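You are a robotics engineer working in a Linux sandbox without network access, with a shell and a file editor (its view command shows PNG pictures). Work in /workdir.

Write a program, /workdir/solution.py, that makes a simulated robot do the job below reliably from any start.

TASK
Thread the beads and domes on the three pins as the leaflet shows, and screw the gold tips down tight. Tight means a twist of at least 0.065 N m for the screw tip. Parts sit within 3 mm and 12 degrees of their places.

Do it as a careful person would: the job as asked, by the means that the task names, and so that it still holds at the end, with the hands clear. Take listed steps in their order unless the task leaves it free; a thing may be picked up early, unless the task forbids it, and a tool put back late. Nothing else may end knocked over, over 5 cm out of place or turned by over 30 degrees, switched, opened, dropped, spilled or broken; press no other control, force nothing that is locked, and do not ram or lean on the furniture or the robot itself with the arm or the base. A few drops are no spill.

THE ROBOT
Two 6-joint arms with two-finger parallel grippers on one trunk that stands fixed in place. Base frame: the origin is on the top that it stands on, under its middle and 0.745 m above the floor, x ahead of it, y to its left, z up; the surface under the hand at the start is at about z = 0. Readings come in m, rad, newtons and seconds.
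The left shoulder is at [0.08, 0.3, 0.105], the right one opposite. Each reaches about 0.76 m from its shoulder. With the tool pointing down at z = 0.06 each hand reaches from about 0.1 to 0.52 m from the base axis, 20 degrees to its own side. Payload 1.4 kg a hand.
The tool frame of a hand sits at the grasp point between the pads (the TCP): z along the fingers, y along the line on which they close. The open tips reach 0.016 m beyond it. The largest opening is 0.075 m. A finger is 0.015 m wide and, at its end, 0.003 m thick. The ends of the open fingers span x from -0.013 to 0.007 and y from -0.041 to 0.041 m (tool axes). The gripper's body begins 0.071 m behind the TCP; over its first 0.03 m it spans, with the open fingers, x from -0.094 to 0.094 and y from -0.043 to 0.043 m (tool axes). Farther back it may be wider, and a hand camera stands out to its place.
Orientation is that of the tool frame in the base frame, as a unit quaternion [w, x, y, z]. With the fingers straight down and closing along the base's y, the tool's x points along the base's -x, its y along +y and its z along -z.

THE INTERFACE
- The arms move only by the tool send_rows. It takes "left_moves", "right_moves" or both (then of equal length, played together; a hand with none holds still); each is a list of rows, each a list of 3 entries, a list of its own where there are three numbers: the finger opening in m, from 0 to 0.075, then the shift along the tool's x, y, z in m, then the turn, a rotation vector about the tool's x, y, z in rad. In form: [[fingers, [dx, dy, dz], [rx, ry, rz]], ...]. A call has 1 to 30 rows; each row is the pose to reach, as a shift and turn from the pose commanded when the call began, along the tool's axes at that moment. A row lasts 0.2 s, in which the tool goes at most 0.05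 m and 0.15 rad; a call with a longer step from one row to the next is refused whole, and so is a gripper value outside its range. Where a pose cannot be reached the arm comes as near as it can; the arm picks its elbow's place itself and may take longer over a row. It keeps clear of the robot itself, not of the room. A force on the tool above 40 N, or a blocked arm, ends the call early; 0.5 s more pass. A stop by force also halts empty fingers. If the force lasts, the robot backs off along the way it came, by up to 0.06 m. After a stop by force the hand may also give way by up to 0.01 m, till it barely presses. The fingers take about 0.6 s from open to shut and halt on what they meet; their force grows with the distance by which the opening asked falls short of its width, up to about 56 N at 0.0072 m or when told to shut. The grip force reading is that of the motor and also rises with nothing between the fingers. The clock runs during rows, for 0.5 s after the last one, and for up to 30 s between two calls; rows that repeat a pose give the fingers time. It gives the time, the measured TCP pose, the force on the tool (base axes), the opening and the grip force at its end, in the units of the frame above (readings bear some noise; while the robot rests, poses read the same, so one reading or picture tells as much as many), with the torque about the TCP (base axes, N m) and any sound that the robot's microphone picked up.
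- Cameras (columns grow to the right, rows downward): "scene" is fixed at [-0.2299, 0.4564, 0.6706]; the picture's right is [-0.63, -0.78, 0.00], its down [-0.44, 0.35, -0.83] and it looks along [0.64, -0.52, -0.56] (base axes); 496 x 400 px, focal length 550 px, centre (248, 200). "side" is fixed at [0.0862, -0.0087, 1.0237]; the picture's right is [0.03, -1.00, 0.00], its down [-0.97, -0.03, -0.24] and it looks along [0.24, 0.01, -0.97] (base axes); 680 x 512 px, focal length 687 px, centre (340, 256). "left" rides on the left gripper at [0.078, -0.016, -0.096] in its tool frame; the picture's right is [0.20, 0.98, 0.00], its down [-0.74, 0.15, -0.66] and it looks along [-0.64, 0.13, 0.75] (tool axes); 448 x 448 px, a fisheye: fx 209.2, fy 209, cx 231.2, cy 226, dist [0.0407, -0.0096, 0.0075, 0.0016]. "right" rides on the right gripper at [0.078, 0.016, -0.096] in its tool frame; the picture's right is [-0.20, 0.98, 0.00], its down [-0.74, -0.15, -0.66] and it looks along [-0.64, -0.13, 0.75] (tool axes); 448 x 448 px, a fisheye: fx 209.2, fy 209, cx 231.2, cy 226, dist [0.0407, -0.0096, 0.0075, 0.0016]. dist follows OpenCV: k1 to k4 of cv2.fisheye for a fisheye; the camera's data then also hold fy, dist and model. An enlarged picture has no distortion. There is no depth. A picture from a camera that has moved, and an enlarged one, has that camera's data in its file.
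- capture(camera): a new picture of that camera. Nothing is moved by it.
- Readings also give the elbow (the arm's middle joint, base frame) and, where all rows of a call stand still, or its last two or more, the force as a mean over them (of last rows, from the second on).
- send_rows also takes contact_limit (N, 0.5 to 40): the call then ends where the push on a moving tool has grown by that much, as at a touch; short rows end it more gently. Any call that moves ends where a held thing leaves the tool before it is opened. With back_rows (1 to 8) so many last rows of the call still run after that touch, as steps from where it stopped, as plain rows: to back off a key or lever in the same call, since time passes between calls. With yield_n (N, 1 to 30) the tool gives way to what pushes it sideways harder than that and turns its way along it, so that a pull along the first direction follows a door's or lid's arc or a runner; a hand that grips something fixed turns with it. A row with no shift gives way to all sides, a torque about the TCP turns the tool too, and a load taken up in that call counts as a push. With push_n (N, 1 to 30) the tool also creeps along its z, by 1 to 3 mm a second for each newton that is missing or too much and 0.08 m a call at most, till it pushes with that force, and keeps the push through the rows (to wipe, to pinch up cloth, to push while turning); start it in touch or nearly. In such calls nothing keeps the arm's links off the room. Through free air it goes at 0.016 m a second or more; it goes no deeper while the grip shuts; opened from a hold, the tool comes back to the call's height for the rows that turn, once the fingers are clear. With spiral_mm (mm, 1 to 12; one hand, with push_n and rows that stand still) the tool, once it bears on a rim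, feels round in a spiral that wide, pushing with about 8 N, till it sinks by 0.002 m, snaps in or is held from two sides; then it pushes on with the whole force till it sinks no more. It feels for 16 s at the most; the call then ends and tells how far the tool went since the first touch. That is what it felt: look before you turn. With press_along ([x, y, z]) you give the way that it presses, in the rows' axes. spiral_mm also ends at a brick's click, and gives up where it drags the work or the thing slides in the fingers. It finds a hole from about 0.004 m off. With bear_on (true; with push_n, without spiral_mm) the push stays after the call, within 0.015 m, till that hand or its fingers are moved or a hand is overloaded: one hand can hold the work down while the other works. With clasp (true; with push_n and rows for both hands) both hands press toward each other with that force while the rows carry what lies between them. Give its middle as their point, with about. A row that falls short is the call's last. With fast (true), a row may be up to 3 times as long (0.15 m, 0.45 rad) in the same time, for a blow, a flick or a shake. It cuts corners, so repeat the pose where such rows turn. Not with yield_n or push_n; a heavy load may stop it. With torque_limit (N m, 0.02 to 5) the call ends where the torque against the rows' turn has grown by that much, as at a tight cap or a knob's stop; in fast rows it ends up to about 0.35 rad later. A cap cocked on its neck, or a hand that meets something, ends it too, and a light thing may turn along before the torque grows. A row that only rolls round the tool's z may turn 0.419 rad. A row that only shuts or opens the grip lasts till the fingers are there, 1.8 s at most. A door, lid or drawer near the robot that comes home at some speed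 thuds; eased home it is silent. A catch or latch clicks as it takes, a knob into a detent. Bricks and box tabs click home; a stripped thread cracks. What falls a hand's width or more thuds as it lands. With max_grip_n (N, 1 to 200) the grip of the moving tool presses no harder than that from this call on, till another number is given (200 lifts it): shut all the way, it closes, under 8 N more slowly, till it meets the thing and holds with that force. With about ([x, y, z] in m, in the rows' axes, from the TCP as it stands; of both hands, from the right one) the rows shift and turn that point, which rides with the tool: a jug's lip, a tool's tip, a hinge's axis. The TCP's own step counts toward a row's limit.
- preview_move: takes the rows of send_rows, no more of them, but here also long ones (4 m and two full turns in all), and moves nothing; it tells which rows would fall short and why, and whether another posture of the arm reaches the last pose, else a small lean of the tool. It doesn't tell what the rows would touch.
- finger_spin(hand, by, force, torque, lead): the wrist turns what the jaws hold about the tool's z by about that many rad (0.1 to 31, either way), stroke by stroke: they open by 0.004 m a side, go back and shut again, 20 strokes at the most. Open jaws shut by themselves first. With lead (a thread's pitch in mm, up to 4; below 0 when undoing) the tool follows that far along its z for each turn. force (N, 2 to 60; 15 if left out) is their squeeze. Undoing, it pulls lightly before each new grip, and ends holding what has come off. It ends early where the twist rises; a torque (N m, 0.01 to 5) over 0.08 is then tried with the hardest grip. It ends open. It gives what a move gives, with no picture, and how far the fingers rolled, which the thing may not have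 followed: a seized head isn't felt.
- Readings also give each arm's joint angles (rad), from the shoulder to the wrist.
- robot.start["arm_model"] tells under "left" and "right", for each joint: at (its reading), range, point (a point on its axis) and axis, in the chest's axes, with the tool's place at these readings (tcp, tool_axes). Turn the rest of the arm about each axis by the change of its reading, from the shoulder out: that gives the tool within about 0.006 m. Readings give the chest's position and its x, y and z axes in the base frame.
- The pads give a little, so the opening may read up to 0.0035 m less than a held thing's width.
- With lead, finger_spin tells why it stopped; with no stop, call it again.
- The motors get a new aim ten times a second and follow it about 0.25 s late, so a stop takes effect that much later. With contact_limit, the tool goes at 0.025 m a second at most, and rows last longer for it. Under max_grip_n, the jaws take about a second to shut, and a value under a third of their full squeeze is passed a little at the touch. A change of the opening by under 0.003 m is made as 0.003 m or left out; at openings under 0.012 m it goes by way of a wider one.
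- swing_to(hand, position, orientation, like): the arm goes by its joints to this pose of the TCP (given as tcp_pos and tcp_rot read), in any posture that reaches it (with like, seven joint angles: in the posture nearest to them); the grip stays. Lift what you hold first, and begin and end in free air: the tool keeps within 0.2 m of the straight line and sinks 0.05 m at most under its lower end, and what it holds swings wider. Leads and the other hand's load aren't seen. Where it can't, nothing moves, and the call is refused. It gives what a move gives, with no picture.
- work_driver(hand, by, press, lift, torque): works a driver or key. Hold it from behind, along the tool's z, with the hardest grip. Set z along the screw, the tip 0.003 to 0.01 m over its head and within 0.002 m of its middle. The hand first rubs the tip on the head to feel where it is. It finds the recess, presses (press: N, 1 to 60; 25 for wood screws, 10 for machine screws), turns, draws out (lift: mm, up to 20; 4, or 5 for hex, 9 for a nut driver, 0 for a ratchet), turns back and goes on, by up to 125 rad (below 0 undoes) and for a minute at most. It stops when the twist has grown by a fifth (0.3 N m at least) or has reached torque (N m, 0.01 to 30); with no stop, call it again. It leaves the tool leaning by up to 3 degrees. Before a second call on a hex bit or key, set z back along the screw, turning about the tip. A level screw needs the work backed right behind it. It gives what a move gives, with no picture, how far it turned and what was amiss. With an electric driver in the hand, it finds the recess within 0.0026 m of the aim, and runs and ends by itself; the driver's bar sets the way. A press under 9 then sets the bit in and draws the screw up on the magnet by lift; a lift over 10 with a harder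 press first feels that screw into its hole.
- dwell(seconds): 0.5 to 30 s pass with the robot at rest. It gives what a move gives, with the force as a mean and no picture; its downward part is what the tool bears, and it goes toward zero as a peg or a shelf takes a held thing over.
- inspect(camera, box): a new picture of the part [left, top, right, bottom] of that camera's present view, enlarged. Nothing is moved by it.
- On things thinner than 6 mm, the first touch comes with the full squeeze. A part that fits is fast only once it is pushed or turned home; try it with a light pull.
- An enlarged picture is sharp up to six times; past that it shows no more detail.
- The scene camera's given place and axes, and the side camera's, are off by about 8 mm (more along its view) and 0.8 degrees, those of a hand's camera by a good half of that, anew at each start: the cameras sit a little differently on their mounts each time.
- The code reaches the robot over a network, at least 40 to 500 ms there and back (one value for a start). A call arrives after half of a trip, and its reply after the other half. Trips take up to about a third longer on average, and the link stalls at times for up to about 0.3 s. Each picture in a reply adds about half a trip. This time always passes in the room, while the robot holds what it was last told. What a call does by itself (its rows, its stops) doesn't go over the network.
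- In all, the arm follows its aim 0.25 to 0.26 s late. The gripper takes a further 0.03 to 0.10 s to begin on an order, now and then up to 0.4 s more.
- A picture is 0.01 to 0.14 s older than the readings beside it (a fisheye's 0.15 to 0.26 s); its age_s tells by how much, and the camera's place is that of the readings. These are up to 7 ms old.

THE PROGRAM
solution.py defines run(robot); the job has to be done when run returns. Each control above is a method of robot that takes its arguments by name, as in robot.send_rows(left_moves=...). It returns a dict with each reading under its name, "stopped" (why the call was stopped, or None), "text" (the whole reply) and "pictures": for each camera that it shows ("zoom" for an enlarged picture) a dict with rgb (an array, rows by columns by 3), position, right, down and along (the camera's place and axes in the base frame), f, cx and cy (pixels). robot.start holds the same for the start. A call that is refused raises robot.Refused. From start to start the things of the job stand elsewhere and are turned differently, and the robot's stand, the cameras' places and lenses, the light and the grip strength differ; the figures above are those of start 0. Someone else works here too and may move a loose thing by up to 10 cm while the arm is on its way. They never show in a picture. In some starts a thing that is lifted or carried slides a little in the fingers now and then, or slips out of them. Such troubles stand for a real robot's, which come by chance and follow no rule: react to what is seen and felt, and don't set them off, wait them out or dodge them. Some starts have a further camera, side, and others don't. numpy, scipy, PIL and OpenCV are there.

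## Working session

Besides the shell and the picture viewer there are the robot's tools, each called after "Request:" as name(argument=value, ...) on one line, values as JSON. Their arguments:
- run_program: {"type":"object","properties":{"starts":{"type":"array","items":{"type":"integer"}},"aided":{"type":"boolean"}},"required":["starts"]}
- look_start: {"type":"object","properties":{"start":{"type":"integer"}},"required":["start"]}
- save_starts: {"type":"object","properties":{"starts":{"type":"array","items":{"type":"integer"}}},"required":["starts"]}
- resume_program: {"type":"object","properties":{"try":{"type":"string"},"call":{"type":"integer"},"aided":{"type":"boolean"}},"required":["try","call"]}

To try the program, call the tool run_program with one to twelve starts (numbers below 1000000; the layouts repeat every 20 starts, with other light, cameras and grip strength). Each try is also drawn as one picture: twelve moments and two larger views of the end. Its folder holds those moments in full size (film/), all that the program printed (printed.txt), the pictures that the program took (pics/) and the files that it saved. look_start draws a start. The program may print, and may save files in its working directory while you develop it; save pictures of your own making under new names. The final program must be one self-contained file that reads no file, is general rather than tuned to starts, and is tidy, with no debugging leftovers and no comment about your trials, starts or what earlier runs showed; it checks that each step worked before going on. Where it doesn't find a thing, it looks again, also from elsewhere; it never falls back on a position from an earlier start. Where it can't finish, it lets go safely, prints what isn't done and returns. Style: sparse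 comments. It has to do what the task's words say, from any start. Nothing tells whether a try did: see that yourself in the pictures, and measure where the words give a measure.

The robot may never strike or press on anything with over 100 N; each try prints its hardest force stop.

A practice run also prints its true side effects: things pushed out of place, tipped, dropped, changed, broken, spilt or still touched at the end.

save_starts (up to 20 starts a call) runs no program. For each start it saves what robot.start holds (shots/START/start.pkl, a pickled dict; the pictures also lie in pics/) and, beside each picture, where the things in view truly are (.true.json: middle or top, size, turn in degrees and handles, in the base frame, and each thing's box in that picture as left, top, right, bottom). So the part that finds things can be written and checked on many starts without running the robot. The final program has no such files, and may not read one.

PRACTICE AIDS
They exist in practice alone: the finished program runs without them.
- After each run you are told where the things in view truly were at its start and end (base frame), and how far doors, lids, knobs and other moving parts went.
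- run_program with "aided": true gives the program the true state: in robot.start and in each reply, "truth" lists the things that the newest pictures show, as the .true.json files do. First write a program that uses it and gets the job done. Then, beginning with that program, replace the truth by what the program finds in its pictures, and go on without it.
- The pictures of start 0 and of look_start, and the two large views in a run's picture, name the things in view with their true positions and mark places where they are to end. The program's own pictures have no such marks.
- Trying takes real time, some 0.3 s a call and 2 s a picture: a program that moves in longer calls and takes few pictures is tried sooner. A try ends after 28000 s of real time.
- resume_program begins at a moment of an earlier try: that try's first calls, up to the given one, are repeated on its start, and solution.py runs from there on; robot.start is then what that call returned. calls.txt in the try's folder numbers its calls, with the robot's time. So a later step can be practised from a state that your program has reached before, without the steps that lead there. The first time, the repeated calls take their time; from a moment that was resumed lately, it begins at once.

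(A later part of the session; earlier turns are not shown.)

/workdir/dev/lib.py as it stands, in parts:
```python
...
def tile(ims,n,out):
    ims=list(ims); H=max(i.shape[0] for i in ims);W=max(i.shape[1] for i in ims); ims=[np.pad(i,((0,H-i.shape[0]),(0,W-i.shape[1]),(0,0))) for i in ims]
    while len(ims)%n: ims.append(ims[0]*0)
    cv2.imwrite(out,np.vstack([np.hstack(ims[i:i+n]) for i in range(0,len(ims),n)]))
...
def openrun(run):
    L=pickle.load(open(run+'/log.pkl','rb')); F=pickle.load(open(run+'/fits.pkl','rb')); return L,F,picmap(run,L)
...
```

```bash
cd /workdir && cat src/f_job.py dev/base.py dev/log.py dev/all.py dev/lib.py dev/show.py dev/mk.sh dev/sub.py
```

```text
# ---------------------------------------------------------------- the job
LEAFLET = [('spacer', 'left'), ('spacer', 'right'), ('red', 'right'), ('red', 'left'), ('green', 'left'),
           ('green', 'right'), ('tip', 'right'), ('tip', 'left'), ('spacer', 'middle'), ('yellow', 'middle'),
           ('pearl', 'middle'), ('red', 'middle'), ('spacer', 'middle'), ('pink', 'middle'), ('tip', 'middle')]
GRIP_AT = {k: v * MM for k, v in dict(spacer=4.5, red=8.7, yellow=8.7, pearl=6.7, green=12.5, pink=15.5, tip=9).items()}
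TURN_AT, LOOSE = 11.5 * MM, 22 * MM
HOLD, SQUEEZE, TWIST = 20, 40, 0.12


class Plan:
    """How one hand can bring a part to a pin: the tool's tilt, its headings, and for a tip the stroke."""

    def __init__(self, hand, part, pin):
        self.hand, self.part, self.pin, self.cost = hand, part, pin, np.inf
        kind, foot = part
        top, up = hand.kit.top(pin), UP * GRIP_AT[kind]
        for self.tilt in np.arange(0.3 if kind == 'tip' else 0.4, 0.75, 0.075):
            self.take = self.heading(foot + up, 40 * MM, 2 * RADIUS[kind] + 20 * MM)
            self.put = self.take is not None and self.heading(top + up - UP * 8 * MM, 28 * MM, 2 * RADIUS[kind] + 10 * MM)
            if self.take is None or self.put is None:
                continue
            if kind == 'tip':
                self.first, self.last = self.stroke(1), self.stroke(-1)
                if self.first - self.last < 1.15 or self.put - self.last < 0.55:
                    continue
            self.cost = self.tilt + sum(np.linalg.norm(d) for d in (top - foot, hand.outward(top), 0.6 * hand.outward(foot)))
            self.cost += 0.1 * abs(self.take - hand.bearing(foot)) + 0.3 * (foot[1] * PINS[pin][1] < 0)
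            self.cost += 0.4 / (self.first - self.last) if kind == 'tip' else 0
            return

    def free(self, point, heading, opening, margin=0.12):
        T = tool_pose(point, heading, self.tilt)
        return self.hand.kit.clearance(apply(T, hand_cloud(opening)), point) > 5 * MM and self.hand.reaches(T, margin)

    def heading(self, point, above, opening):
        for turn in sorted(np.arange(-6, 7) * 0.25, key=lambda a: abs(a - 0.1 * self.hand.sign)):
            heading = self.hand.bearing(point) + turn
            if self.free(point + UP * above, heading, opening) and self.free(point, heading, opening):
                return heading
        return None

    def stroke(self, way):
        point, heading = self.hand.kit.seat(self.pin) + UP * TURN_AT, self.put
        while abs(heading - self.put) < 1.35 and self.free(point, heading + 0.1 * way, LOOSE, 0.07):
            heading += 0.1 * way
        return heading


class Job:
    def __init__(self, robot):
        self.robot, self.kit, self.active = robot, Kit(), None
        self.hands = [Hand(robot, side, self.kit) for side in ('left', 'right')]

    def begin(self):
        for hand in self.hands:
            s = hand.sign
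            hand.swing(tool_pose(np.array([0.30, 0.3 * s, 0.22]), -0.2 * s, 0.35))
            hand.opening, calibrated = 0.035, False
            for x, y, heading, tilt in ((0.25, 0.2, -0.5, 0.3), (0.3, 0.15, -0.7, 0.4), (0.24, 0.27, -0.2, 0.3)):
                hand.follow([hand.chain.inverse(tool_pose(np.array([x, y * s, 0.22]), heading * s, tilt))], 0.035)
                calibrated = calibrated or hand.calibrate()
                if calibrated and hand.survey():
                    break
            else:
                raise Trouble(f'the {hand.side} hand does not find the kit')
            self.park(hand)

    def park(self, hand):
        point = apply(inv(self.kit.T), self.kit.beside(hand.sign))
        hand.travel(tool_pose(point, hand.bearing(point), 0.3))

    def plan(self, kind, pin):
        plans = [Plan(hand, part, pin) for part in self.kit.waiting if part[0] == kind for hand in self.hands]
        plan = min(plans, key=lambda p: p.cost, default=None)
        if plan is None or plan.cost == np.inf:
            raise Trouble(f'no {kind} is within reach')
        if self.active not in (None, plan.hand):
            self.park(self.active)
        self.active = plan.hand
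        return plan

    def centre(self, hand, point, heading, tolerance):
        """Bring the pinch to a point; tolerance is along the pads, across them and in height. Gives the first miss."""
        misses = []
        for _ in range(6):
            hand.look(doubt=0.06)
            misses.append(hand.pinch() - point)
            if np.all(np.abs(rot(-UP * heading) @ misses[-1]) < np.array(tolerance) * MM):
                return misses[0]
            hand.shift(-misses[-1], 0.7 * MM)
        raise Trouble(f'the {hand.side} hand does not settle on its aim')

    def pick(self, plan):
        hand, (kind, foot) = plan.hand, plan.part
        point = foot + UP * GRIP_AT[kind]
        hand.opening = 2 * RADIUS[kind] + 20 * MM
        hand.travel(tool_pose(point + UP * 40 * MM, plan.take, plan.tilt))
        hand.sees(hand.look(), kind, foot)
        hand.go(tool_pose(point + UP * MM, plan.take, plan.tilt), pace=0.01)
        self.centre(hand, point, plan.take, (1.5, 1.2, 2))
        hand.grip(0, HOLD)
        if abs(hand.width - 2 * RADIUS[kind] + MM) > 2.5 * MM:
            raise Trouble(f'the fingers did not close on the {kind}')
        hand.look(doubt=0.03)
        self.kit.remove(plan.part)
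        hand.held = kind, inv(hand.tool()) @ pose(rot(UP * plan.take), foot)
        hand.rise(point[2] + 30 * MM, pace=0.005)
        hand.check_held()

    def gap(self, hand, pin):
        """The held part's foot from the pin's end, both seen in one close view."""
        view = hand.look(np.r_[apply(hand.part(), CLOUDS[hand.held[0]]), [self.kit.top(pin) * [1, 1, 0] + UP * 0.02]], 0.03)
        hand.check_held(view)
        return hand.part()[:3, 3] - self.kit.top(pin)

    def align(self, hand, pin, heading, bias):
        hand.go(hand.holding(self.kit.top(pin) + bias + UP * 6 * MM, heading), pace=0.005)
        for _ in range(7):
            gap = self.gap(hand, pin) - bias
            fall = hand.fall_line(self.kit.top(pin))
            if np.linalg.norm(gap + gap[2] * fall) < 0.7 * MM and gap[2] < 8 * MM:
                return gap[2]
            hand.shift(-gap - np.clip(gap[2], 3 * MM, 6 * MM) * fall, 0.35 * MM)
        raise Trouble(f'the {hand.side} hand does not settle over the {pin} pin')

    def thread(self, plan):
        hand, pin, kind, bias = plan.hand, plan.pin, plan.part[0], np.zeros(3)
        hand.travel(hand.holding(self.kit.top(pin) + UP * 20 * MM, plan.put))
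        for _ in range(5):
            hand.look()
            hand.sink(self.align(hand, pin, plan.put, bias) + 9 * MM)
            gap = self.gap(hand, pin)
            if gap[2] > -(3.5 if kind == 'tip' else 5) * MM:
                hand.sink(8 * MM)
                gap = self.gap(hand, pin)
            if gap[2] - bias[2] < -3 * MM and np.hypot(*(gap - bias)[:2]) < 2.5 * MM:
                return
            # The foot rests on the pin's end, which tells how far off its depth in the view was.
            sight = unit(self.kit.top(pin) - (hand.tool() @ inv(hand.mount))[:3, 3])
            bias = sight * np.clip((gap[2] + 0.3 * MM) / sight[2], -2 * MM, 2 * MM)
            hand.rise(hand.pinch()[2] - gap[2] + 18 * MM, pace=0.005)
        raise Trouble(f'the {kind} does not go on the {pin} pin')

    def screw(self, plan):
        hand, pin, lead, stops, turned = plan.hand, plan.pin, np.zeros(3), 0, 0.0
        goal = hand.holding(np.r_[self.kit.top(pin)[:2], hand.part()[2, 3] - 2 * MM], plan.last)
        while turned < 20 * np.pi:
            roll = hand.q[5]
            try:
                hand.go(goal, torque_limit=TWIST)
                stops = 0
            except Stopped as stop:
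                if 'torque' not in str(stop):
                    raise
                stops = stops + 1 if hand.q[5] - roll < 0.6 else 1
            if stops == 2:
                return
            turned += max(hand.q[5] - roll, 1.0)
            hand.grip(LOOSE)
            hand.held = None
            if turned < 5:
                hand.look(doubt=0.06)
            point = self.kit.seat(pin) + UP * TURN_AT
            hand.go(tool_pose(point + lead, plan.first, plan.tilt))
            lead -= 0.4 * self.centre(hand, point, plan.first, (2.5, 2.2, 2.5))
            hand.grip(0, SQUEEZE)
            if hand.width < 10 * MM:
                raise Trouble(f'the tip has left the {pin} pin')
            aside = rot(UP * (plan.last - plan.first)) @ (hand.pinch() - point)
            goal = tool_pose(point + aside - UP * MM, plan.last, plan.tilt)
        raise Trouble(f'the tip on the {pin} pin does not get tight')

    def leave(self, plan):
        hand, pin, kind = plan.hand, plan.pin, plan.part[0]
        hand.grip(2 * RADIUS[kind] + 12 * MM)
        hand.held, seat = None, self.kit.seat(pin)
        self.kit.stacks[pin].append(kind)
        hand.rise(max(self.kit.top(pin)[2], self.kit.seat(pin)[2]) + 25 * MM)
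        hand.sees(hand.look(), kind, seat)

    def step(self, kind, pin):
        plan = self.plan(kind, pin)
        self.pick(plan)
        self.thread(plan)
        if kind == 'tip':
            self.screw(plan)
        self.leave(plan)
        if kind == 'tip':
            self.park(plan.hand)
            plan.hand.swing(plan.hand.read)


# ======== dev only
import pickle, time, os, traceback
np.set_printoptions(precision=2,suppress=True,linewidth=200)
LOG=[]; FITS=[]
class Rec:
    def __init__(s,robot): s.r=robot; s.start=robot.start; s.last=robot.start; s.Refused=robot.Refused; LOG.append(('start',{},s.strip(robot.start),None))
    def strip(s,r):
        d=dict(r); d['pictures']={c:{k:v for k,v in p.items() if k!='rgb'} for c,p in r.get('pictures',{}).items()}; return d
    def __getattr__(s,n):
        def f(**k):
            r=getattr(s.r,n)(**k); LOG.append((n,k,s.strip(r),[x.name for x in traceback.extract_stack()[-9:-1]]))
            if 'left_tcp_pos' in r: s.last=r
            return r
        return f
def save(): pickle.dump(LOG,open('log.pkl','wb')); pickle.dump(FITS,open('fits.pkl','wb'))
_fi=Fit.__init__
def _fit(s,view,T,*a,**k):
    _fi(s,view,T,*a,**k); FITS.append(dict(call=len(LOG)-1,T0=T,by=[x.name for x in traceback.extract_stack()[-5:-1]],**s.__dict__))
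Fit.__init__=_fit
def say(*a):
    open('notes.txt','a').write(' '.join(str(x) for x in (len(LOG)-1,'t=%.0f'%next((l[2]['time_s'] for l in LOG[::-1] if 'time_s' in l[2]),0))+a)+'\n')
def fq(): return '%.2f/%d'%(FITS[-1]['share'],FITS[-1]['count'])
def mm(v): return '['+' '.join('%.1f'%x for x in np.asarray(v)*1e3)+']'
def heldinfo(h):
    k,T=h.held; return '%s %s w %.1f'%(mm(apply(T,UP*GRIP_AT[k])-PINCH),mm(np.degrees(np.arcsin(T[:2,2]))/1e3),h.width*1e3)
def truth(): return next((l[2]['truth'] for l in LOG[::-1] if l[2].get('truth')),[])
def tru(zmin=0.085):
    return ' '.join('%s%s y%d t%d'%(t['name'][:6],t['centre'],t['yaw'],t['tilt']) for t in truth() if 'yaw' in t and (t['centre'][2]>zmin or t['name']=='lumba bar'))
def head(h): T=h.tool(); return np.arctan2(-T[1,0],-T[0,0])
def wrap(cls,name,after):
    f=getattr(cls,name)
    def g(s,*a,**k):
        r=f(s,*a,**k); after(s,r,*a,**k); return r
    setattr(cls,name,g)
_look=Hand.look
def look(s,*a,**k):
    p=s.pinch()
    try: return _look(s,*a,**k)
    finally:
        d=s.pinch()-p; FITS[-1].update(tool=s.tool(),held=s.held,kslid=s.kit.slid.copy(),K=s.kit.T,side=s.side,mount=s.mount,width=s.width,waiting=list(s.kit.waiting),stacks={k:list(v) for k,v in s.kit.stacks.items()})
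        if np.linalg.norm(d)>6*MM or FITS[-1]['share']<0.6: say('  ! look jump',mm(d),fq())
Hand.look=look
_ch=Hand.check_held
def check_held(s,*a,**k):
    b=heldinfo(s); T0=s.held[1]
    try: _ch(s,*a,**k)
    finally:
        FITS[-1].update(held0=T0,held=s.held,mount=s.mount,width=s.width)
        if not a or np.abs(s.held[1]-T0)[:3,3].max()>0.5*MM or FITS[-1]['share']<0.7: say('  held',b,'->',heldinfo(s),fq())
Hand.check_held=check_held
wrap(Hand,'sees',lambda s,r,v,kind,foot: say('  sees',kind,'%.2f'%r))
wrap(Hand,'shift',lambda s,r,by,tol: say('  shift',mm(rot(-UP*head(s))@by)))
wrap(Hand,'calibrate',lambda s,r: say('calib',s.side,fq()))
wrap(Hand,'survey',lambda s,r: say('survey',s.side,r,s.kit.T is not None and mm(s.kit.T[:2,3])))
wrap(Job,'plan',lambda s,p,*a: say('PLAN',*a,p.hand.side,mm(p.part[1]),'tilt %.2f'%p.tilt,'slid %.1f'%(s.kit.slid[1]*1e3)))
wrap(Job,'gap',lambda s,g,h,pin: say('  gap',mm(rot(-UP*head(h))@g),'lean',mm(np.degrees(h.part()[:2,2])/1e3),'%.2f/%d'%(FITS[-2]['share'],FITS[-2]['count']),fq()))
def _note(s,r,reply):
    t=[l for l in reply.get('text','').split('\n') if not l.startswith(('left_','right_','chest','time_s','left joints','right joints'))]
    if t and LOG[-1][0]!='start': say('  TEXT',' | '.join(t)[:300])
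wrap(Arm,'note',_note)
def run(robot):
    rb=Rec(robot); job=Job(rb)
    try:
        job.begin()
        for kind,pin in STEPS: job.step(kind,pin); save()
        job.park(job.active)
    except Exception:
        say(traceback.format_exc()[-900:]); print('FAILED',kind,pin)
        rb.dwell(seconds=2); rb.capture(camera=job.active.side); rb.capture(camera='scene')
    save()
STEPS=LEAFLET
import sys,json,glob,pickle,os
import numpy as np, cv2
np.set_printoptions(precision=2,suppress=True,linewidth=220)
for f in sorted(glob.glob('/workdir/src/[a-z]_*.py')): exec(open(f).read())
def load(f):
    p=json.load(open(f[:-4]+'.json')); p['rgb']=cv2.imread(f)[:,:,::-1]; return p
def draw(view,fit,k=2,T=None):
    im=cv2.resize(view.rgb[:,:,::-1].astype(np.uint8),None,fx=k,fy=k,interpolation=cv2.INTER_CUBIC)
    if hasattr(fit,'P'):
        uv=view.project(apply(fit.T,fit.P))
        for u,h in zip(uv,fit.hit): cv2.circle(im,tuple(int(x) for x in ((u+0.5)*k-0.5)*16),int(8*k),(0,255,0) if h else (255,0,255),-1,cv2.LINE_AA,4)
    return im
def tile(ims,n,out):
    ims=list(ims); H=max(i.shape[0] for i in ims);W=max(i.shape[1] for i in ims); ims=[np.pad(i,((0,H-i.shape[0]),(0,W-i.shape[1]),(0,0))) for i in ims]
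    while len(ims)%n: ims.append(ims[0]*0)
    cv2.imwrite(out,np.vstack([np.hstack(ims[i:i+n]) for i in range(0,len(ims),n)]))
def label(im,t): cv2.putText(im,str(t),(3,14),0,0.45,(0,255,255),1); return im
def quat2R(q): return Rot.from_quat([q[1],q[2],q[3],q[0]]).as_matrix()
def picfile(run,i):
    g=glob.glob(f'{run}/pics/{i:03d}_*.png'); return g[0] if g else None
def greyof(v,T):
    g=np.array([[x,y,FELT] for x in np.linspace(-.09,.14,12) for y in np.linspace(-.26,.26,24)]); uv=v.project(apply(T,g)); uv=uv[v.shows(uv)]
    return np.median(chroma(v.colours(uv[None])[0]),0)
def picmap(run,L):
    fs=sorted([f for f in glob.glob(f'{run}/pics/*.png') if not os.path.basename(f).startswith('000_')],key=lambda f:int(os.path.basename(f).split('_')[0]))
    idx=[i for i,l in enumerate(L) if i>0 and l[0] in('capture','inspect')]
    return dict(zip(idx,fs))
def openrun(run):
    L=pickle.load(open(run+'/log.pkl','rb')); F=pickle.load(open(run+'/fits.pkl','rb')); return L,F,picmap(run,L)
class O:
    def __init__(s,d): s.__dict__.update(d)
exec(open('/workdir/dev/lib.py').read())
# show.py run ncols width calls... : pictures at or just before these calls with their fits
run=sys.argv[1]; L,F,PM=openrun(run); n,w=int(sys.argv[2]),int(sys.argv[3]); ims=[]
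for a in sys.argv[4:]:
    raw=a.endswith('r'); c=max(i for i in PM if i<=int(a.rstrip('r'))); v=View(load(PM[c])); k=w/v.size[0]
    im=cv2.resize(v.rgb[:,:,::-1].astype(np.uint8),None,fx=k,fy=k,interpolation=cv2.INTER_CUBIC)
    for f in F:
        if f['call']==c and 'P' in f and not raw:
            for u,h in zip(v.project(apply(f['T'],f['P'])),f['hit']): cv2.circle(im,tuple(int(x) for x in ((u+0.5)*k-0.5)*16),int(10*k),(0,255,0) if h else (255,0,255),-1,cv2.LINE_AA,4)
    ims.append(label(im,c))
tile(ims,n,'/workdir/viz/a.png')
#!/bin/sh
cd /workdir; cat src/[a-z]_*.py dev/base.py $(for f in "$@"; do echo dev/$f.py; done) > solution.py; python3 -c "exec(open('solution.py').read())" && echo built
def sub(f,*pairs):
    s=open(f).read()
    for a,b in pairs:
        assert a in s,a
        s=s.replace(a,b)
    open(f,'w').write(s)
```

```bash
cd /workdir; for s in 0 1 4; do echo "== $s"; grep -v '^  File\|^    \|^Traceback' runs/019_start$s/notes.txt | tail -n 45 | cut -c1-200; done
```

```text
== 0
384 t=613   sees tip 1.00
389 t=619   shift [0.7 0.3 -4.8]
394 t=625   held [0.1 -0.5 -0.3] [-17.4 0.3] w 12.3 -> [-0.1 -0.1 -0.4] [-18.8 0.3] w 12.3 0.79/67
398 t=632   gap [0.3 -2.2 5.4] lean [0.4 -0.2] 0.82/261 0.98/49
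405 t=641   shift [-0.2 2.2 0.0]
406 t=641   gap [0.3 -0.8 5.4] lean [0.7 -0.6] 0.84/249 0.98/49
407 t=642   shift [-0.2 0.8 0.0]
408 t=642   gap [0.0 0.5 5.9] lean [1.1 -0.9] 0.79/225 0.98/49
410 t=645   gap [-0.0 0.6 -0.5] lean [1.6 -0.5] 0.76/206 0.94/50
412 t=648   gap [0.0 0.5 -0.6] lean [1.6 -0.6] 0.75/200 0.96/50
416 t=653   gap [0.7 -1.5 0.3] lean [0.6 0.4] 0.82/226 0.98/50
420 t=658   shift [-0.2 1.4 2.4]
421 t=658   gap [0.1 1.9 3.3] lean [1.2 -0.4] 0.78/214 0.88/45
422 t=659   shift [0.3 -2.0 0.0]
423 t=659   gap [0.6 -0.5 2.7] lean [0.8 0.2] 0.84/235 0.96/49
425 t=662   gap [0.5 -0.3 -1.2] lean [1.1 0.5] 0.82/217 0.92/48
427 t=665   gap [0.1 -0.0 -4.5] lean [1.2 1.0] 0.80/214 0.98/53
436 t=683   shift [-1.1 -3.5 -3.8]
445 t=703   shift [1.5 2.4 -1.0]
508 t=908   TEXT stopped in row 5 (right hand): the torque grew by the amount asked; the commanded pose is now the measured one
513 t=915   TEXT stopped in row 5 (right hand): the torque grew by the amount asked; the commanded pose is now the measured one
516 t=918   sees tip 0.92
519 t=927 PLAN spacer middle left [-50.0 160.0 19.0] tilt 0.40 slid -0.4
521 t=930   sees spacer 0.94
537 t=947   shift [-5.8 -5.1 -0.7]
549 t=958   held [0.8 -0.5 -2.3] [-19.7 -3.4] w 12.1 -> [0.4 0.1 -2.4] [-20.8 -2.3] w 12.1 0.89/57
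553 t=964   gap [5.2 3.4 -0.1] lean [0.4 -1.1] 0.76/376 1.00/31
560 t=973   shift [-5.4 -3.4 3.1]
561 t=973   gap [0.3 -1.7 4.7] lean [4.8 -2.8] 0.75/344 1.00/36
568 t=982   shift [-0.6 1.7 0.0]
576 t=988   gap [1.5 1.0 2.2] lean [7.3 -6.1] 0.74/320 1.00/40
579 t=991   TEXT left hand out of reach, approached as far as the arm can: row 1 (row 1: joint 4 at its end (1 is at the shoulder); short by 0.006 m and 0.035 rad)
583 t=996   shift [-1.7 -1.0 0.8]
584 t=996   gap [7.4 0.6 4.9] lean [10.0 -9.0] 0.72/312 0.97/37
585 t=997   TEXT left hand out of reach, approached as far as the arm can: row 1 (row 1: joint 4 at its end (1 is at the shoulder); short by 0.004 m and 0.035 rad)
591 t=1004   shift [-7.7 -0.6 0.0]
592 t=1004   gap [-6.7 0.9 4.0] lean [8.5 -7.3] 0.72/327 0.98/41
599 t=1014   shift [6.4 -0.9 0.0]
600 t=1014   gap [-2.7 -1.3 4.8] lean [4.8 -1.0] 0.73/338 1.00/36
607 t=1022   shift [2.3 1.3 0.0]
608 t=1022   gap [-1.8 -0.8 0.3] lean [3.0 1.2] 0.76/369 0.97/35
611 t=1026   shift [1.6 0.8 2.7]
611 t=1026 Traceback (most recent call last):
<run_path>.Trouble: the left hand does not settle over the middle pin

== 1
90 t=133 PLAN red right right [10.0 -115.0 19.0] tilt 0.40 slid -0.1
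92 t=137   sees red 0.88
97 t=145   shift [0.7 -1.3 -1.7]
100 t=149   shift [0.1 1.3 0.6]
112 t=162   held [-0.4 -0.2 -0.5] [-22.7 -0.3] w 17.7 -> [-0.5 -0.0 -0.7] [-23.5 -0.3] w 17.7 0.98/159
116 t=168   gap [0.9 -1.5 3.9] lean [0.4 0.5] 0.87/346 0.95/87
119 t=173   shift [-0.8 1.5 0.0]
120 t=173   gap [0.2 0.1 3.8] lean [0.8 0.3] 0.88/350 0.95/87
122 t=177   gap [-0.1 0.0 -10.2] lean [2.8 1.8] 0.84/275 0.96/101
125 t=181   sees red 0.84
126 t=186 PLAN red left left [10.0 115.0 19.0] tilt 0.40 slid -0.1
128 t=190   sees red 0.64
133 t=198   shift [-1.3 -1.7 -2.5]
138 t=204   held [-1.1 -0.4 -0.5] [-22.6 -0.6] w 17.7 -> [-1.2 0.0 -0.6] [-23.4 -0.5] w 17.7 0.88/145
142 t=211   gap [0.4 0.3 5.8] lean [0.1 -0.5] 0.85/367 0.90/85
144 t=214   gap [-0.1 0.4 -8.5] lean [1.7 -2.0] 0.81/314 0.86/95
147 t=219   sees red 0.47
147 t=219 PLAN green left left [80.0 125.0 19.0] tilt 0.40 slid -0.2
149 t=223   sees green 0.80
152 t=228   shift [-0.6 -0.5 -3.1]
157 t=234   held [-0.2 -0.5 -0.8] [-22.4 0.1] w 24.9 -> [0.5 -0.1 -1.9] [-23.2 -0.0] w 24.9 0.85/181
161 t=241   gap [0.4 -0.3 5.1] lean [0.4 -0.2] 0.82/306 0.97/117
163 t=244   gap [0.2 -0.0 0.0] lean [0.8 -0.9] 0.78/282 0.97/123
165 t=248   gap [0.7 0.1 -0.4] lean [0.3 -1.1] 0.68/243 0.95/118
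169 t=253   gap [0.5 0.0 5.0] lean [0.7 -0.1] 0.79/307 0.99/115
171 t=257   gap [0.6 0.1 -0.3] lean [1.1 -0.9] 0.78/282 0.98/123
173 t=260   gap [0.7 0.1 -0.6] lean [1.0 -1.1] 0.67/245 0.97/119
177 t=266   gap [0.7 0.5 5.8] lean [0.0 -0.1] 0.81/312 0.97/113
179 t=270   gap [0.9 0.2 -0.1] lean [0.3 -1.1] 0.69/247 0.98/125
181 t=273   gap [0.8 0.1 -0.3] lean [0.3 -1.1] 0.70/250 0.95/117
185 t=279   gap [0.9 0.1 5.7] lean [0.2 -0.4] 0.80/317 0.94/106
187 t=282   shift [-0.8 -0.1 0.0]
188 t=282   gap [0.4 0.0 5.5] lean [0.3 -0.5] 0.80/302 0.99/119
190 t=286   gap [0.4 0.1 -0.6] lean [0.8 -1.4] 0.75/268 0.97/122
192 t=289   gap [0.3 0.0 -0.8] lean [0.8 -1.6] 0.71/254 0.98/123
196 t=295   gap [0.5 1.4 2.4] lean [0.6 -0.1] 0.81/299 0.98/117
199 t=300   shift [0.3 -1.3 0.1]
200 t=300   gap [1.0 1.3 2.3] lean [0.5 0.1] 0.81/299 0.98/118
204 t=306   shift [-0.2 -1.2 0.3]
205 t=306   gap [0.9 0.3 2.4] lean [0.7 0.2] 0.81/298 0.99/118
207 t=310   gap [1.0 0.1 -0.1] lean [0.7 -0.2] 0.74/269 0.94/117
209 t=313   gap [0.8 0.1 -0.2] lean [0.7 -0.2] 0.72/260 0.94/117
210 t=316 Traceback (most recent call last):
<run_path>.Trouble: the green does not go on the left pin

== 4
68 t=87   sees red 0.76
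74 t=95   held [-1.1 0.7 -0.8] [-22.7 0.0] w 17.7 -> [-1.2 -0.0 -0.9] [-23.3 -0.4] w 17.7 0.98/147
78 t=100   gap [0.1 1.0 5.2] lean [0.6 0.2] 0.88/369 0.99/86
80 t=103   shift [0.1 -1.0 0.0]
81 t=103   gap [0.2 0.7 5.1] lean [0.6 0.4] 0.87/365 1.00/87
82 t=104   shift [0.0 -0.7 0.0]
83 t=104   gap [0.2 0.3 5.1] lean [0.5 0.5] 0.88/370 0.98/85
85 t=107   gap [-0.3 0.3 -7.5] lean [1.9 2.3] 0.85/314 1.00/98
88 t=110   sees red 0.64
89 t=114 PLAN red left left [10.0 115.0 19.0] tilt 0.40 slid -0.2
91 t=118   sees red 0.56
97 t=126   held [0.7 -0.4 1.4] [-23.0 0.2] w 17.5 -> [0.6 -0.1 1.4] [-23.6 0.5] w 17.5 0.91/137
101 t=131   gap [0.1 -0.6 5.9] lean [0.4 -0.6] 0.86/357 0.87/75
103 t=133   gap [-0.3 -0.5 -8.2] lean [1.9 -2.2] 0.86/299 0.92/90
106 t=137   sees red 0.64
106 t=137 PLAN green left left [80.0 125.0 19.0] tilt 0.40 slid -0.3
108 t=140   sees green 0.82
111 t=143   shift [-0.5 -0.2 -2.4]
116 t=149   held [-0.5 -0.3 -0.8] [-22.4 -0.0] w 25.0 -> [0.3 -0.2 -2.0] [-23.1 0.2] w 25.0 0.92/188
120 t=154   gap [-0.0 -0.4 4.2] lean [0.2 -0.4] 0.82/307 0.96/112
122 t=157   gap [0.0 -0.2 -0.0] lean [0.7 -1.2] 0.77/275 0.89/109
124 t=159   gap [0.2 -0.1 -0.3] lean [0.7 -1.2] 0.77/275 0.91/110
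128 t=164   gap [0.4 0.2 4.4] lean [0.7 -0.1] 0.81/308 0.93/108
130 t=166   gap [0.1 -0.2 -0.1] lean [1.0 -0.9] 0.72/255 0.93/115
132 t=169   gap [0.2 -0.2 -0.4] lean [0.9 -0.9] 0.73/266 0.92/111
136 t=173   gap [0.6 -0.2 3.1] lean [0.8 0.2] 0.80/304 0.94/109
138 t=176   gap [0.1 -0.2 0.0] lean [1.1 -0.5] 0.77/273 0.93/115
140 t=179   gap [0.1 -0.2 -0.1] lean [1.1 -0.6] 0.76/275 0.94/114
144 t=183   gap [-0.9 0.4 3.3] lean [0.8 -0.1] 0.83/313 0.95/111
146 t=186   shift [0.7 -0.4 0.0]
147 t=186   gap [0.0 -1.2 3.5] lean [0.8 0.4] 0.83/317 0.94/111
148 t=187   shift [-0.2 1.1 0.0]
149 t=187   gap [0.1 -0.4 3.5] lean [0.6 0.2] 0.83/316 0.93/110
151 t=190   gap [-0.1 -0.2 -0.1] lean [1.0 -0.4] 0.75/271 0.93/114
153 t=192   gap [0.1 -0.2 -0.3] lean [1.0 -0.5] 0.74/267 0.92/110
157 t=197   gap [-0.6 0.5 2.7] lean [0.7 -0.2] 0.80/299 0.96/112
160 t=201   shift [0.7 -0.5 0.3]
161 t=201   gap [0.2 -1.3 2.9] lean [0.8 0.3] 0.83/317 0.92/108
162 t=202   shift [-0.1 1.4 0.0]
163 t=202   gap [0.3 0.1 2.9] lean [0.5 -0.0] 0.81/306 0.95/112
165 t=205   gap [0.1 -0.3 -0.3] lean [0.7 -0.6] 0.72/262 0.95/114
167 t=207   gap [0.2 -0.2 -0.6] lean [0.6 -0.7] 0.71/259 0.94/113
168 t=209 Traceback (most recent call last):
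<run_path>.Trouble: the green does not go on the left pin
```

```bash
cd /workdir && rm -f viz/a.png && python3 dev/show.py runs/019_start1 3 520 157r 161r 163r 157 161 163 && cat runs/019_start1/printed.txt | tail -30
```

```text
FAILED green left
```

View /workdir/viz/a.png

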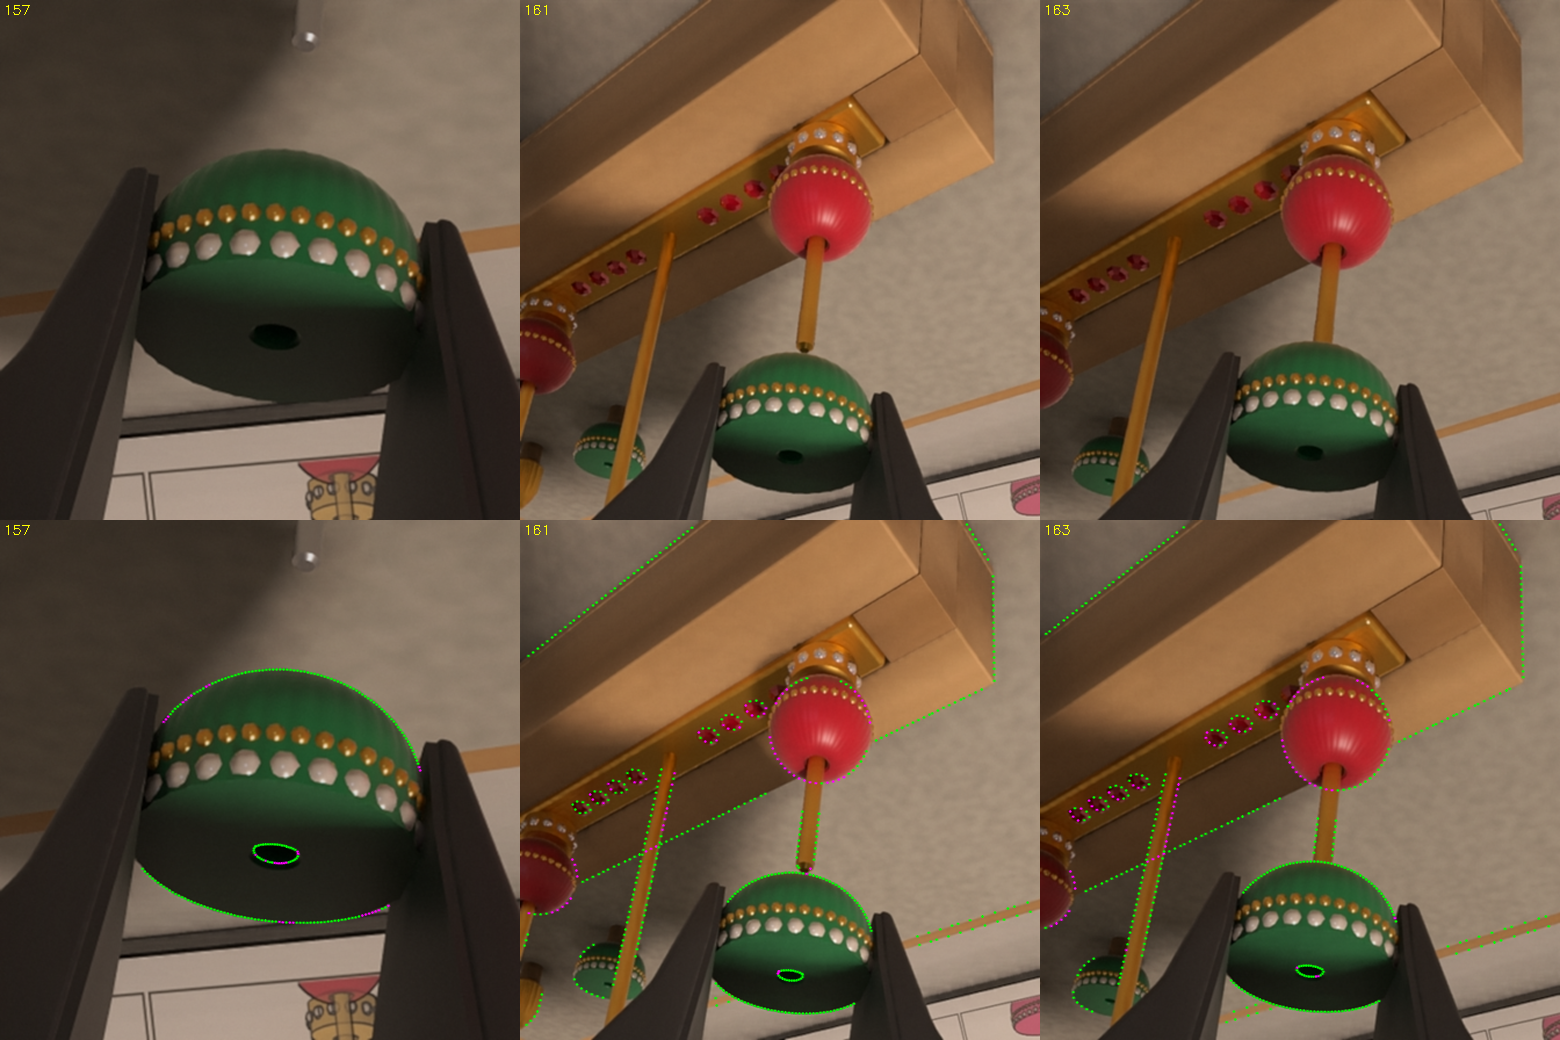

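```bash
cd /workdir && cat dev/t8.py | head -12; cat > dev/t19.py <<'EOF'
exec(open('/workdir/dev/lib.py').read())
run=sys.argv[1]; L,F,PM=openrun(run)
for c in map(int,sys.argv[2:]):
    print(c,L[c][0],[ (t['name'],t['centre'],t.get('yaw'),t.get('tilt')) for t in L[c][2].get('truth',[]) if 'centre' in t and (t['centre'][2]>0.04)])
EOF
python3 dev/t19.py runs/019_start1 0 157 161 163 165 171 173
```

```text
exec(open('/workdir/dev/lib.py').read())
def kit_truth(s):
    th={}
    for c in('scene','side'):
        f=f'shots/{s}/pics/000_{c}.true.json'
        if os.path.exists(f):
            for t in json.load(open(f))['things']: th[tuple(t['centre'])]=t
    P=[t for t in th.values() if t['name'] in('spacer bead','silk bead','pearl bead','small dome','large dome','screw tip')]
    c=np.mean([t['centre'] for t in P],0); R=rot(UP*np.radians(P[0]['yaw']+90)); o=c+R@[-0.0133,0.0183,0]; o[2]=0
    return pose(R,o),len(P)
def mint(C,p,m):
    b=C.points[0]; az=np.arctan2(*(p-b)[1::-1]); ok=[t for t in range(-10,50,2) if C.slack(pose(rot(UP*az)@rot([0,np.pi-np.radians(t),0]),p))>m]
0 start []
157 inspect [('spacer bead', [0.337, 0.048, 0.05], -87.0, 0), ('silk bead', [0.337, 0.048, 0.063], -92.0, 0), ('small dome', [0.41, 0.135, 0.054], -85.0, 0), ('silk bead', [0.345, -0.042, 0.063], -74.0, 0), ('spacer bead', [0.346, -0.042, 0.05], -79.0, 0)]
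161 inspect [('spacer bead', [0.337, 0.048, 0.05], -87.0, 0), ('silk bead', [0.337, 0.048, 0.063], -92.0, 0), ('small dome', [0.338, 0.047, 0.106], -102.0, 1), ('silk bead', [0.345, -0.042, 0.063], -74.0, 0), ('spacer bead', [0.346, -0.042, 0.05], -79.0, 0), ('lumba bar', [0.341, 0.003, 0.076], -85.0, 0)]
163 inspect [('spacer bead', [0.337, 0.048, 0.05], -87.0, 0), ('silk bead', [0.337, 0.048, 0.063], -92.0, 0), ('small dome', [0.339, 0.047, 0.101], -102.0, 0), ('silk bead', [0.345, -0.042, 0.063], -74.0, 0), ('spacer bead', [0.346, -0.042, 0.05], -80.0, 0), ('lumba bar', [0.342, 0.003, 0.076], -85.0, 0)]
165 inspect [('spacer bead', [0.337, 0.047, 0.05], -87.0, 1), ('silk bead', [0.338, 0.048, 0.063], -93.0, 1), ('small dome', [0.339, 0.047, 0.101], -102.0, 0), ('silk bead', [0.345, -0.042, 0.063], -74.0, 1), ('spacer bead', [0.346, -0.042, 0.05], -80.0, 1), ('lumba bar', [0.342, 0.003, 0.076], -85.0, 1)]
171 inspect [('spacer bead', [0.337, 0.047, 0.05], -88.0, 0), ('silk bead', [0.337, 0.048, 0.063], -93.0, 0), ('small dome', [0.339, 0.047, 0.101], -102.0, 1), ('silk bead', [0.345, -0.042, 0.063], -74.0, 0), ('spacer bead', [0.346, -0.043, 0.05], -80.0, 0), ('lumba bar', [0.342, 0.003, 0.076], -85.0, 0)]
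173 inspect [('spacer bead', [0.337, 0.047, 0.05], -87.0, 1), ('silk bead', [0.338, 0.048, 0.063], -93.0, 1), ('small dome', [0.339, 0.047, 0.101], -102.0, 1), ('silk bead', [0.346, -0.042, 0.063], -74.0, 1), ('spacer bead', [0.346, -0.043, 0.05], -80.0, 1), ('lumba bar', [0.342, 0.003, 0.076], -85.0, 1)]
```

```bash
cd /workdir && for s in 5 10 11 2 3; do echo "== $s"; grep -v '^  File\|^    \|^Traceback' runs/019_start$s/notes.txt | tail -n 16 | cut -c1-200; done; grep -h "look jump" runs/019_*/notes.txt | wc -l;  grep "look jump" runs/019_*/notes.txt | cut -c10-100 | head -70
```

```text
== 5
329 t=596   shift [0.3 2.5 0.1]
330 t=596   gap [0.9 -0.2 2.7] lean [1.1 0.1] 0.75/281 0.87/47
334 t=601   shift [-0.9 0.2 0.3]
335 t=601   gap [0.1 -0.2 2.7] lean [1.2 0.1] 0.75/293 0.91/49
337 t=603   gap [0.1 -0.3 -2.8] lean [1.3 0.3] 0.70/225 0.86/48
339 t=606   gap [0.1 -0.3 -3.0] lean [1.3 0.6] 0.70/226 0.88/49
350 t=624   shift [-0.8 -1.6 -6.4]
431 t=863   TEXT stopped in row 15 (right hand): the torque grew by the amount asked; the commanded pose is now the measured one
436 t=874   TEXT stopped in row 8 (right hand): the torque grew by the amount asked; the commanded pose is now the measured one
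441 t=883   TEXT stopped in row 10 (right hand): the torque grew by the amount asked; the commanded pose is now the measured one
446 t=892   TEXT stopped in row 10 (right hand): the torque grew by the amount asked; the commanded pose is now the measured one
451 t=901   TEXT stopped in row 10 (right hand): the torque grew by the amount asked; the commanded pose is now the measured one
456 t=909   TEXT stopped in row 5 (right hand): the held thing left the tool; the commanded pose is now the measured one
456 t=909 ^^^^^^
<run_path>.Stopped: stopped in row 5 (right hand): the held thing left the tool; the commanded pose is now the measured one

== 10
173 t=257   shift [0.9 0.7 0.0]
174 t=257   gap [-0.0 1.1 6.3] lean [0.1 -0.8] 0.80/227 0.88/106
175 t=259   shift [0.2 -1.1 -0.3]
176 t=259   gap [0.1 0.8 6.3] lean [0.2 -0.7] 0.79/225 0.91/110
181 t=266   shift [0.1 -0.8 -0.3]
182 t=266   gap [-0.6 -2.0 6.4] lean [0.7 -0.1] 0.79/221 0.93/115
185 t=271   shift [0.7 1.9 -0.4]
186 t=271   gap [0.0 0.4 6.4] lean [0.3 -0.7] 0.80/227 0.92/111
188 t=274   gap [0.1 0.4 -0.2] lean [1.1 -1.5] 0.83/223 0.97/125
190 t=277   gap [0.3 0.4 -0.5] lean [1.0 -1.5] 0.83/222 0.98/126
194 t=283   gap [0.0 -0.5 4.4] lean [0.3 -0.3] 0.83/228 0.88/106
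196 t=286   gap [-0.2 -0.5 -0.4] lean [0.9 -0.9] 0.83/220 0.98/126
200 t=291   ! look jump [-0.1 0.1 -7.8] 0.29/74
200 t=291 Traceback (most recent call last):
<run_path>.Trouble: the left hand has lost sight of the kit

== 11
127 t=193   ! look jump [2.0 -3.6 -5.1] 0.87/441
127 t=193   sees green 0.87
130 t=198   shift [-0.6 -0.8 -2.3]
135 t=205   held [0.0 -0.3 -0.2] [-23.0 -0.1] w 25.0 -> [0.7 -0.1 -1.2] [-23.7 0.1] w 25.0 0.89/180
139 t=211   gap [1.0 1.3 7.3] lean [-0.2 -0.2] 0.82/332 0.98/110
144 t=219   shift [-0.8 -1.3 -1.3]
145 t=219   gap [-0.1 -1.3 7.0] lean [0.4 -0.0] 0.81/331 0.95/110
146 t=221   shift [0.3 1.3 -1.0]
147 t=221   gap [-0.1 -0.1 7.1] lean [0.3 -0.2] 0.81/330 0.98/111
151 t=226   gap [-0.3 0.1 -9.9] lean [1.8 -2.9] 0.69/232 0.98/126
154 t=230   sees green 0.83
155 t=235 PLAN green right right [80.0 -125.0 19.0] tilt 0.40 slid -0.3
164 t=246   ! look jump [0.0 0.0 0.0] 0.41/194
164 t=246 Traceback (most recent call last):
<run_path>.Trouble: the right hand has lost sight of the kit

== 2
557 t=1152   shift [-0.9 -5.0 1.7]
565 t=1164   shift [-1.6 -5.0 0.2]
573 t=1176   shift [-4.1 -6.6 -1.8]
581 t=1189   shift [-8.6 -7.0 -3.7]
582 t=1189   ! look jump [2.2 -4.0 4.1] 0.71/362
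583 t=1191   TEXT left hand out of reach, approached as far as the arm can: row 2 (row 2: joint 4 at its end (1 is at the shoulder); short by 0.005 m and 0.07 rad)
584 t=1192   TEXT left hand out of reach, approached as far as the arm can: row 1 (row 1: joint 4 at its end (1 is at the shoulder); short by 0.005 m and 0.07 rad)
585 t=1194   TEXT left hand out of reach, approached as far as the arm can: row 1 (row 1: joint 4 at its end (1 is at the shoulder); short by 0.009 m and 0.087 rad)
586 t=1195   TEXT left hand out of reach, approached as far as the arm can: row 1 (row 1: joint 4 at its end (1 is at the shoulder); short by 0.009 m and 0.087 rad)
587 t=1196   TEXT left hand out of reach, approached as far as the arm can: row 1 (row 1: joint 4 at its end (1 is at the shoulder); short by 0.006 m and 0.052 rad)
588 t=1197   TEXT left hand out of reach, approached as far as the arm can: row 1 (row 1: joint 4 at its end (1 is at the shoulder); short by 0.006 m and 0.052 rad)
589 t=1198   TEXT left hand out of reach, approached as far as the arm can: row 1 (row 1: joint 4 at its end (1 is at the shoulder); short by 0.006 m and 0.052 rad)
589 t=1198   shift [-15.4 3.0 -36.2]
589 t=1198 Traceback (most recent call last):
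<run_path>.Trouble: the left hand does not settle on its aim

== 3
349 t=574   ! look jump [-2.3 -1.0 -6.2] 0.85/494
431 t=797   TEXT stopped in row 3 (right hand): the torque grew by the amount asked; the commanded pose is now the measured one
436 t=803   TEXT stopped in row 4 (right hand): the torque grew by the amount asked; the commanded pose is now the measured one
439 t=806   sees tip 1.00
440 t=807   TEXT right hand out of reach, approached as far as the arm can: row 2 (row 2: joint 4 at its end (1 is at the shoulder); short by 0.013 m and 0.017 rad)
442 t=814 PLAN spacer middle left [-50.0 160.0 19.0] tilt 0.40 slid 0.2
444 t=818   sees spacer 0.83
453 t=829   shift [-6.4 -3.3 1.0]
461 t=838   shift [-2.8 -3.9 0.4]
469 t=846   shift [-3.0 -2.6 -1.4]
477 t=855   shift [-3.0 -1.2 -3.8]
485 t=864   shift [-5.0 -2.2 -2.9]
491 t=871   TEXT stops so far: 1, the hardest at 48 N | stopped in row 3 (left hand): the force on the tool passed its limit at 48 N (the readings are from after the stop); the commanded pose is now t
491 t=871 k); return r
<run_path>.Stopped: stopped in row 3 (left hand): the force on the tool passed its limit at 48 N (the readings are from after the stop); the commanded pose is now the measured one

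52
start0/notes.txt:19 t=24   ! look jump [7.4 5.3 -0.8] 0.83/267
start0/notes.txt:216 t=253   ! look jump [2.9 7.8 2.4] 0.91/329
start0/notes.txt:259 t=305   ! look jump [5.5 3.0 1.1] 0.85/322
start1/notes.txt:61 t=92   ! look jump [-4.6 4.0 -0.3] 0.82/357
start10/notes.txt:200 t=291   ! look jump [-0.1 0.1 -7.8] 0.29/74
start11/notes.txt:12 t=22   ! look jump [-19.7 6.0 -3.2] 0.87/298
start11/notes.txt:23 t=38   ! look jump [-3.4 -8.2 -14.6] 0.92/524
start11/notes.txt:39 t=64   ! look jump [4.8 10.0 -2.9] 0.83/356
start11/notes.txt:49 t=79   ! look jump [26.6 -15.7 -0.6] 0.89/528
start11/notes.txt:51 t=83   ! look jump [2.5 6.6 -1.9] 0.84/392
start11/notes.txt:74 t=112   ! look jump [-12.7 4.1 5.1] 0.84/425
start11/notes.txt:108 t=164   ! look jump [8.4 3.3 4.6] 0.89/543
start11/notes.txt:127 t=193   ! look jump [2.0 -3.6 -5.1] 0.87/441
start11/notes.txt:164 t=246   ! look jump [0.0 0.0 0.0] 0.41/194
start2/notes.txt:12 t=24   ! look jump [9.3 7.0 -2.3] 0.79/261
start2/notes.txt:63 t=109   ! look jump [-8.0 3.7 3.5] 0.91/565
start2/notes.txt:186 t=305   ! look jump [4.8 10.0 3.4] 0.90/334
start2/notes.txt:207 t=339   ! look jump [-0.8 0.0 0.2] 0.56/173
start2/notes.txt:238 t=385   ! look jump [7.3 5.7 1.0] 0.86/340
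start2/notes.txt:582 t=1189   ! look jump [2.2 -4.0 4.1] 0.71/362
start3/notes.txt:12 t=19   ! look jump [2.7 7.7 -2.1] 0.80/304
start3/notes.txt:48 t=65   ! look jump [-6.7 -3.8 -2.7] 0.86/300
start3/notes.txt:58 t=77   ! look jump [2.6 1.2 -7.6] 0.92/581
start3/notes.txt:79 t=101   ! look jump [4.0 -4.3 -3.3] 0.89/548
start3/notes.txt:217 t=271   ! look jump [4.6 -4.9 2.3] 0.89/264
start3/notes.txt:237 t=298   ! look jump [-6.6 8.9 -13.6] 0.91/551
start3/notes.txt:336 t=552   ! look jump [-2.6 1.8 -6.2] 0.87/489
start3/notes.txt:347 t=567   ! look jump [-2.8 -0.9 -6.3] 0.92/507
start3/notes.txt:349 t=574   ! look jump [-2.3 -1.0 -6.2] 0.85/494
start4/notes.txt:46 t=64   ! look jump [4.2 -2.9 -4.5] 0.92/557
start5/notes.txt:30 t=45   ! look jump [-1.2 -9.0 -0.9] 0.91/300
start5/notes.txt:38 t=56   ! look jump [-7.3 4.1 3.0] 0.93/538
start5/notes.txt:50 t=70   ! look jump [-2.2 7.0 1.8] 0.85/490
start5/notes.txt:144 t=180   ! look jump [3.0 7.4 -0.0] 0.83/388
start5/notes.txt:165 t=207   ! look jump [8.5 3.5 -0.7] 0.87/343
start5/notes.txt:180 t=230   ! look jump [-9.5 2.3 9.2] 0.89/556
start7/notes.txt:12 t=20   ! look jump [5.2 2.7 -3.9] 0.84/266
start7/notes.txt:35 t=52   ! look jump [6.1 -7.5 -4.8] 0.89/488
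start7/notes.txt:45 t=65   ! look jump [-0.6 -8.0 -1.2] 0.93/546
start7/notes.txt:148 t=194   ! look jump [-2.2 7.2 3.2] 0.89/438
start7/notes.txt:216 t=278   ! look jump [-3.9 3.2 5.0] 0.89/532
start7/notes.txt:300 t=523   ! look jump [7.4 2.3 0.9] 0.95/240
start7/notes.txt:446 t=847   ! look jump [-0.1 7.2 1.0] 0.89/402
start8/notes.txt:19 t=23   ! look jump [8.2 3.1 -2.7] 0.91/282
start8/notes.txt:63 t=69   ! look jump [3.5 -6.3 -3.7] 0.91/501
start8/notes.txt:74 t=83   ! look jump [-2.6 -5.2 -2.6] 0.96/596
start8/notes.txt:351 t=529   ! look jump [7.0 2.4 1.7] 0.89/219
start8/notes.txt:552 t=885   ! look jump [1.0 6.4 0.6] 0.88/336
start9/notes.txt:12 t=19   ! look jump [-0.4 6.5 -2.3] 0.89/275
start9/notes.txt:22 t=30   ! look jump [-8.0 -3.2 2.1] 0.93/515
start9/notes.txt:50 t=66   ! look jump [5.5 -4.1 0.2] 0.90/534
start9/notes.txt:118 t=149   ! look jump [3.4 -5.4 0.7] 0.88/478
```

```bash
cd /workdir && rm -f viz/*.png && python3 dev/show.py runs/019_start10 4 400 194 196 198 200 && cp viz/a.png viz/b1.png && python3 dev/show.py runs/019_start11 4 400 157 160 162 164 && cp viz/a.png viz/b2.png && python3 dev/show.py runs/019_start5 4 400 339r 428r 454r 458r && cp viz/a.png viz/b3.png && python3 -c "
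exec(open('dev/lib.py').read())
tile([cv2.imread('viz/b%d.png'%i) for i in (1,2,3)],1,'viz/a.png')
for r,a,b in ((10,192,202),(11,154,166)):
    L,F,PM=openrun('runs/019_start%d'%r)
    for i in range(a,b): print(r,i,L[i][0],L[i][3][-3:],L[i][2].get('time_s'),L[i][2].get('left_tcp_pos'),L[i][2].get('right_tcp_pos'))
"
```

```text
10 192 capture ['look', 'picture', 'snap'] None None None
10 193 send_rows ['follow', 'drive', 'send'] 283.0 [0.3367, 0.096, 0.1172] [0.2784, -0.3116, 0.2076]
10 194 inspect ['look', 'picture', 'snap'] None None None
10 195 send_rows ['sink', 'drive', 'send'] 286.4 [0.3368, 0.0959, 0.1119] [0.2784, -0.3116, 0.2076]
10 196 inspect ['look', 'picture', 'snap'] None None None
10 197 send_rows ['sink', 'drive', 'send'] 289.3 [0.337, 0.0957, 0.1118] [0.2784, -0.3116, 0.2076]
10 198 inspect ['look', 'picture', 'snap'] None None None
10 199 dwell ['look', 'look', 'picture'] 291.0 [0.337, 0.0958, 0.1041] [0.2784, -0.3116, 0.2076]
10 200 inspect ['look', 'picture', 'snap'] None None None
10 201 dwell ['_run_code', '<module>', 'run'] 294.3 [0.337, 0.0958, 0.1041] [0.2784, -0.3116, 0.2076]
11 154 capture ['look', 'picture', 'snap'] None None None
11 155 send_rows ['follow', 'drive', 'send'] 235.2 [0.2766, 0.3155, 0.2066] [0.2982, -0.3658, 0.1994]
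11 156 send_rows ['follow', 'drive', 'send'] 239.1 [0.2763, 0.3155, 0.2066] [0.3354, -0.1808, 0.0648]
11 157 capture ['look', 'picture', 'snap'] None None None
11 158 dwell ['look', 'look', 'picture'] 240.8 [0.2763, 0.3155, 0.2066] [0.3354, -0.1808, 0.0648]
11 159 capture ['look', 'picture', 'snap'] None None None
11 160 dwell ['look', 'look', 'picture'] 242.6 [0.2763, 0.3155, 0.2066] [0.3354, -0.1808, 0.0648]
11 161 capture ['look', 'picture', 'snap'] None None None
11 162 dwell ['look', 'look', 'picture'] 244.4 [0.2763, 0.3155, 0.2066] [0.3354, -0.1808, 0.0648]
11 163 capture ['look', 'picture', 'snap'] None None None
11 164 dwell ['look', 'look', 'picture'] 246.2 [0.2763, 0.3155, 0.2066] [0.3354, -0.1808, 0.0648]
11 165 dwell ['_run_code', '<module>', 'run'] 249.1 [0.2763, 0.3155, 0.2066] [0.3354, -0.1808, 0.0648]
```

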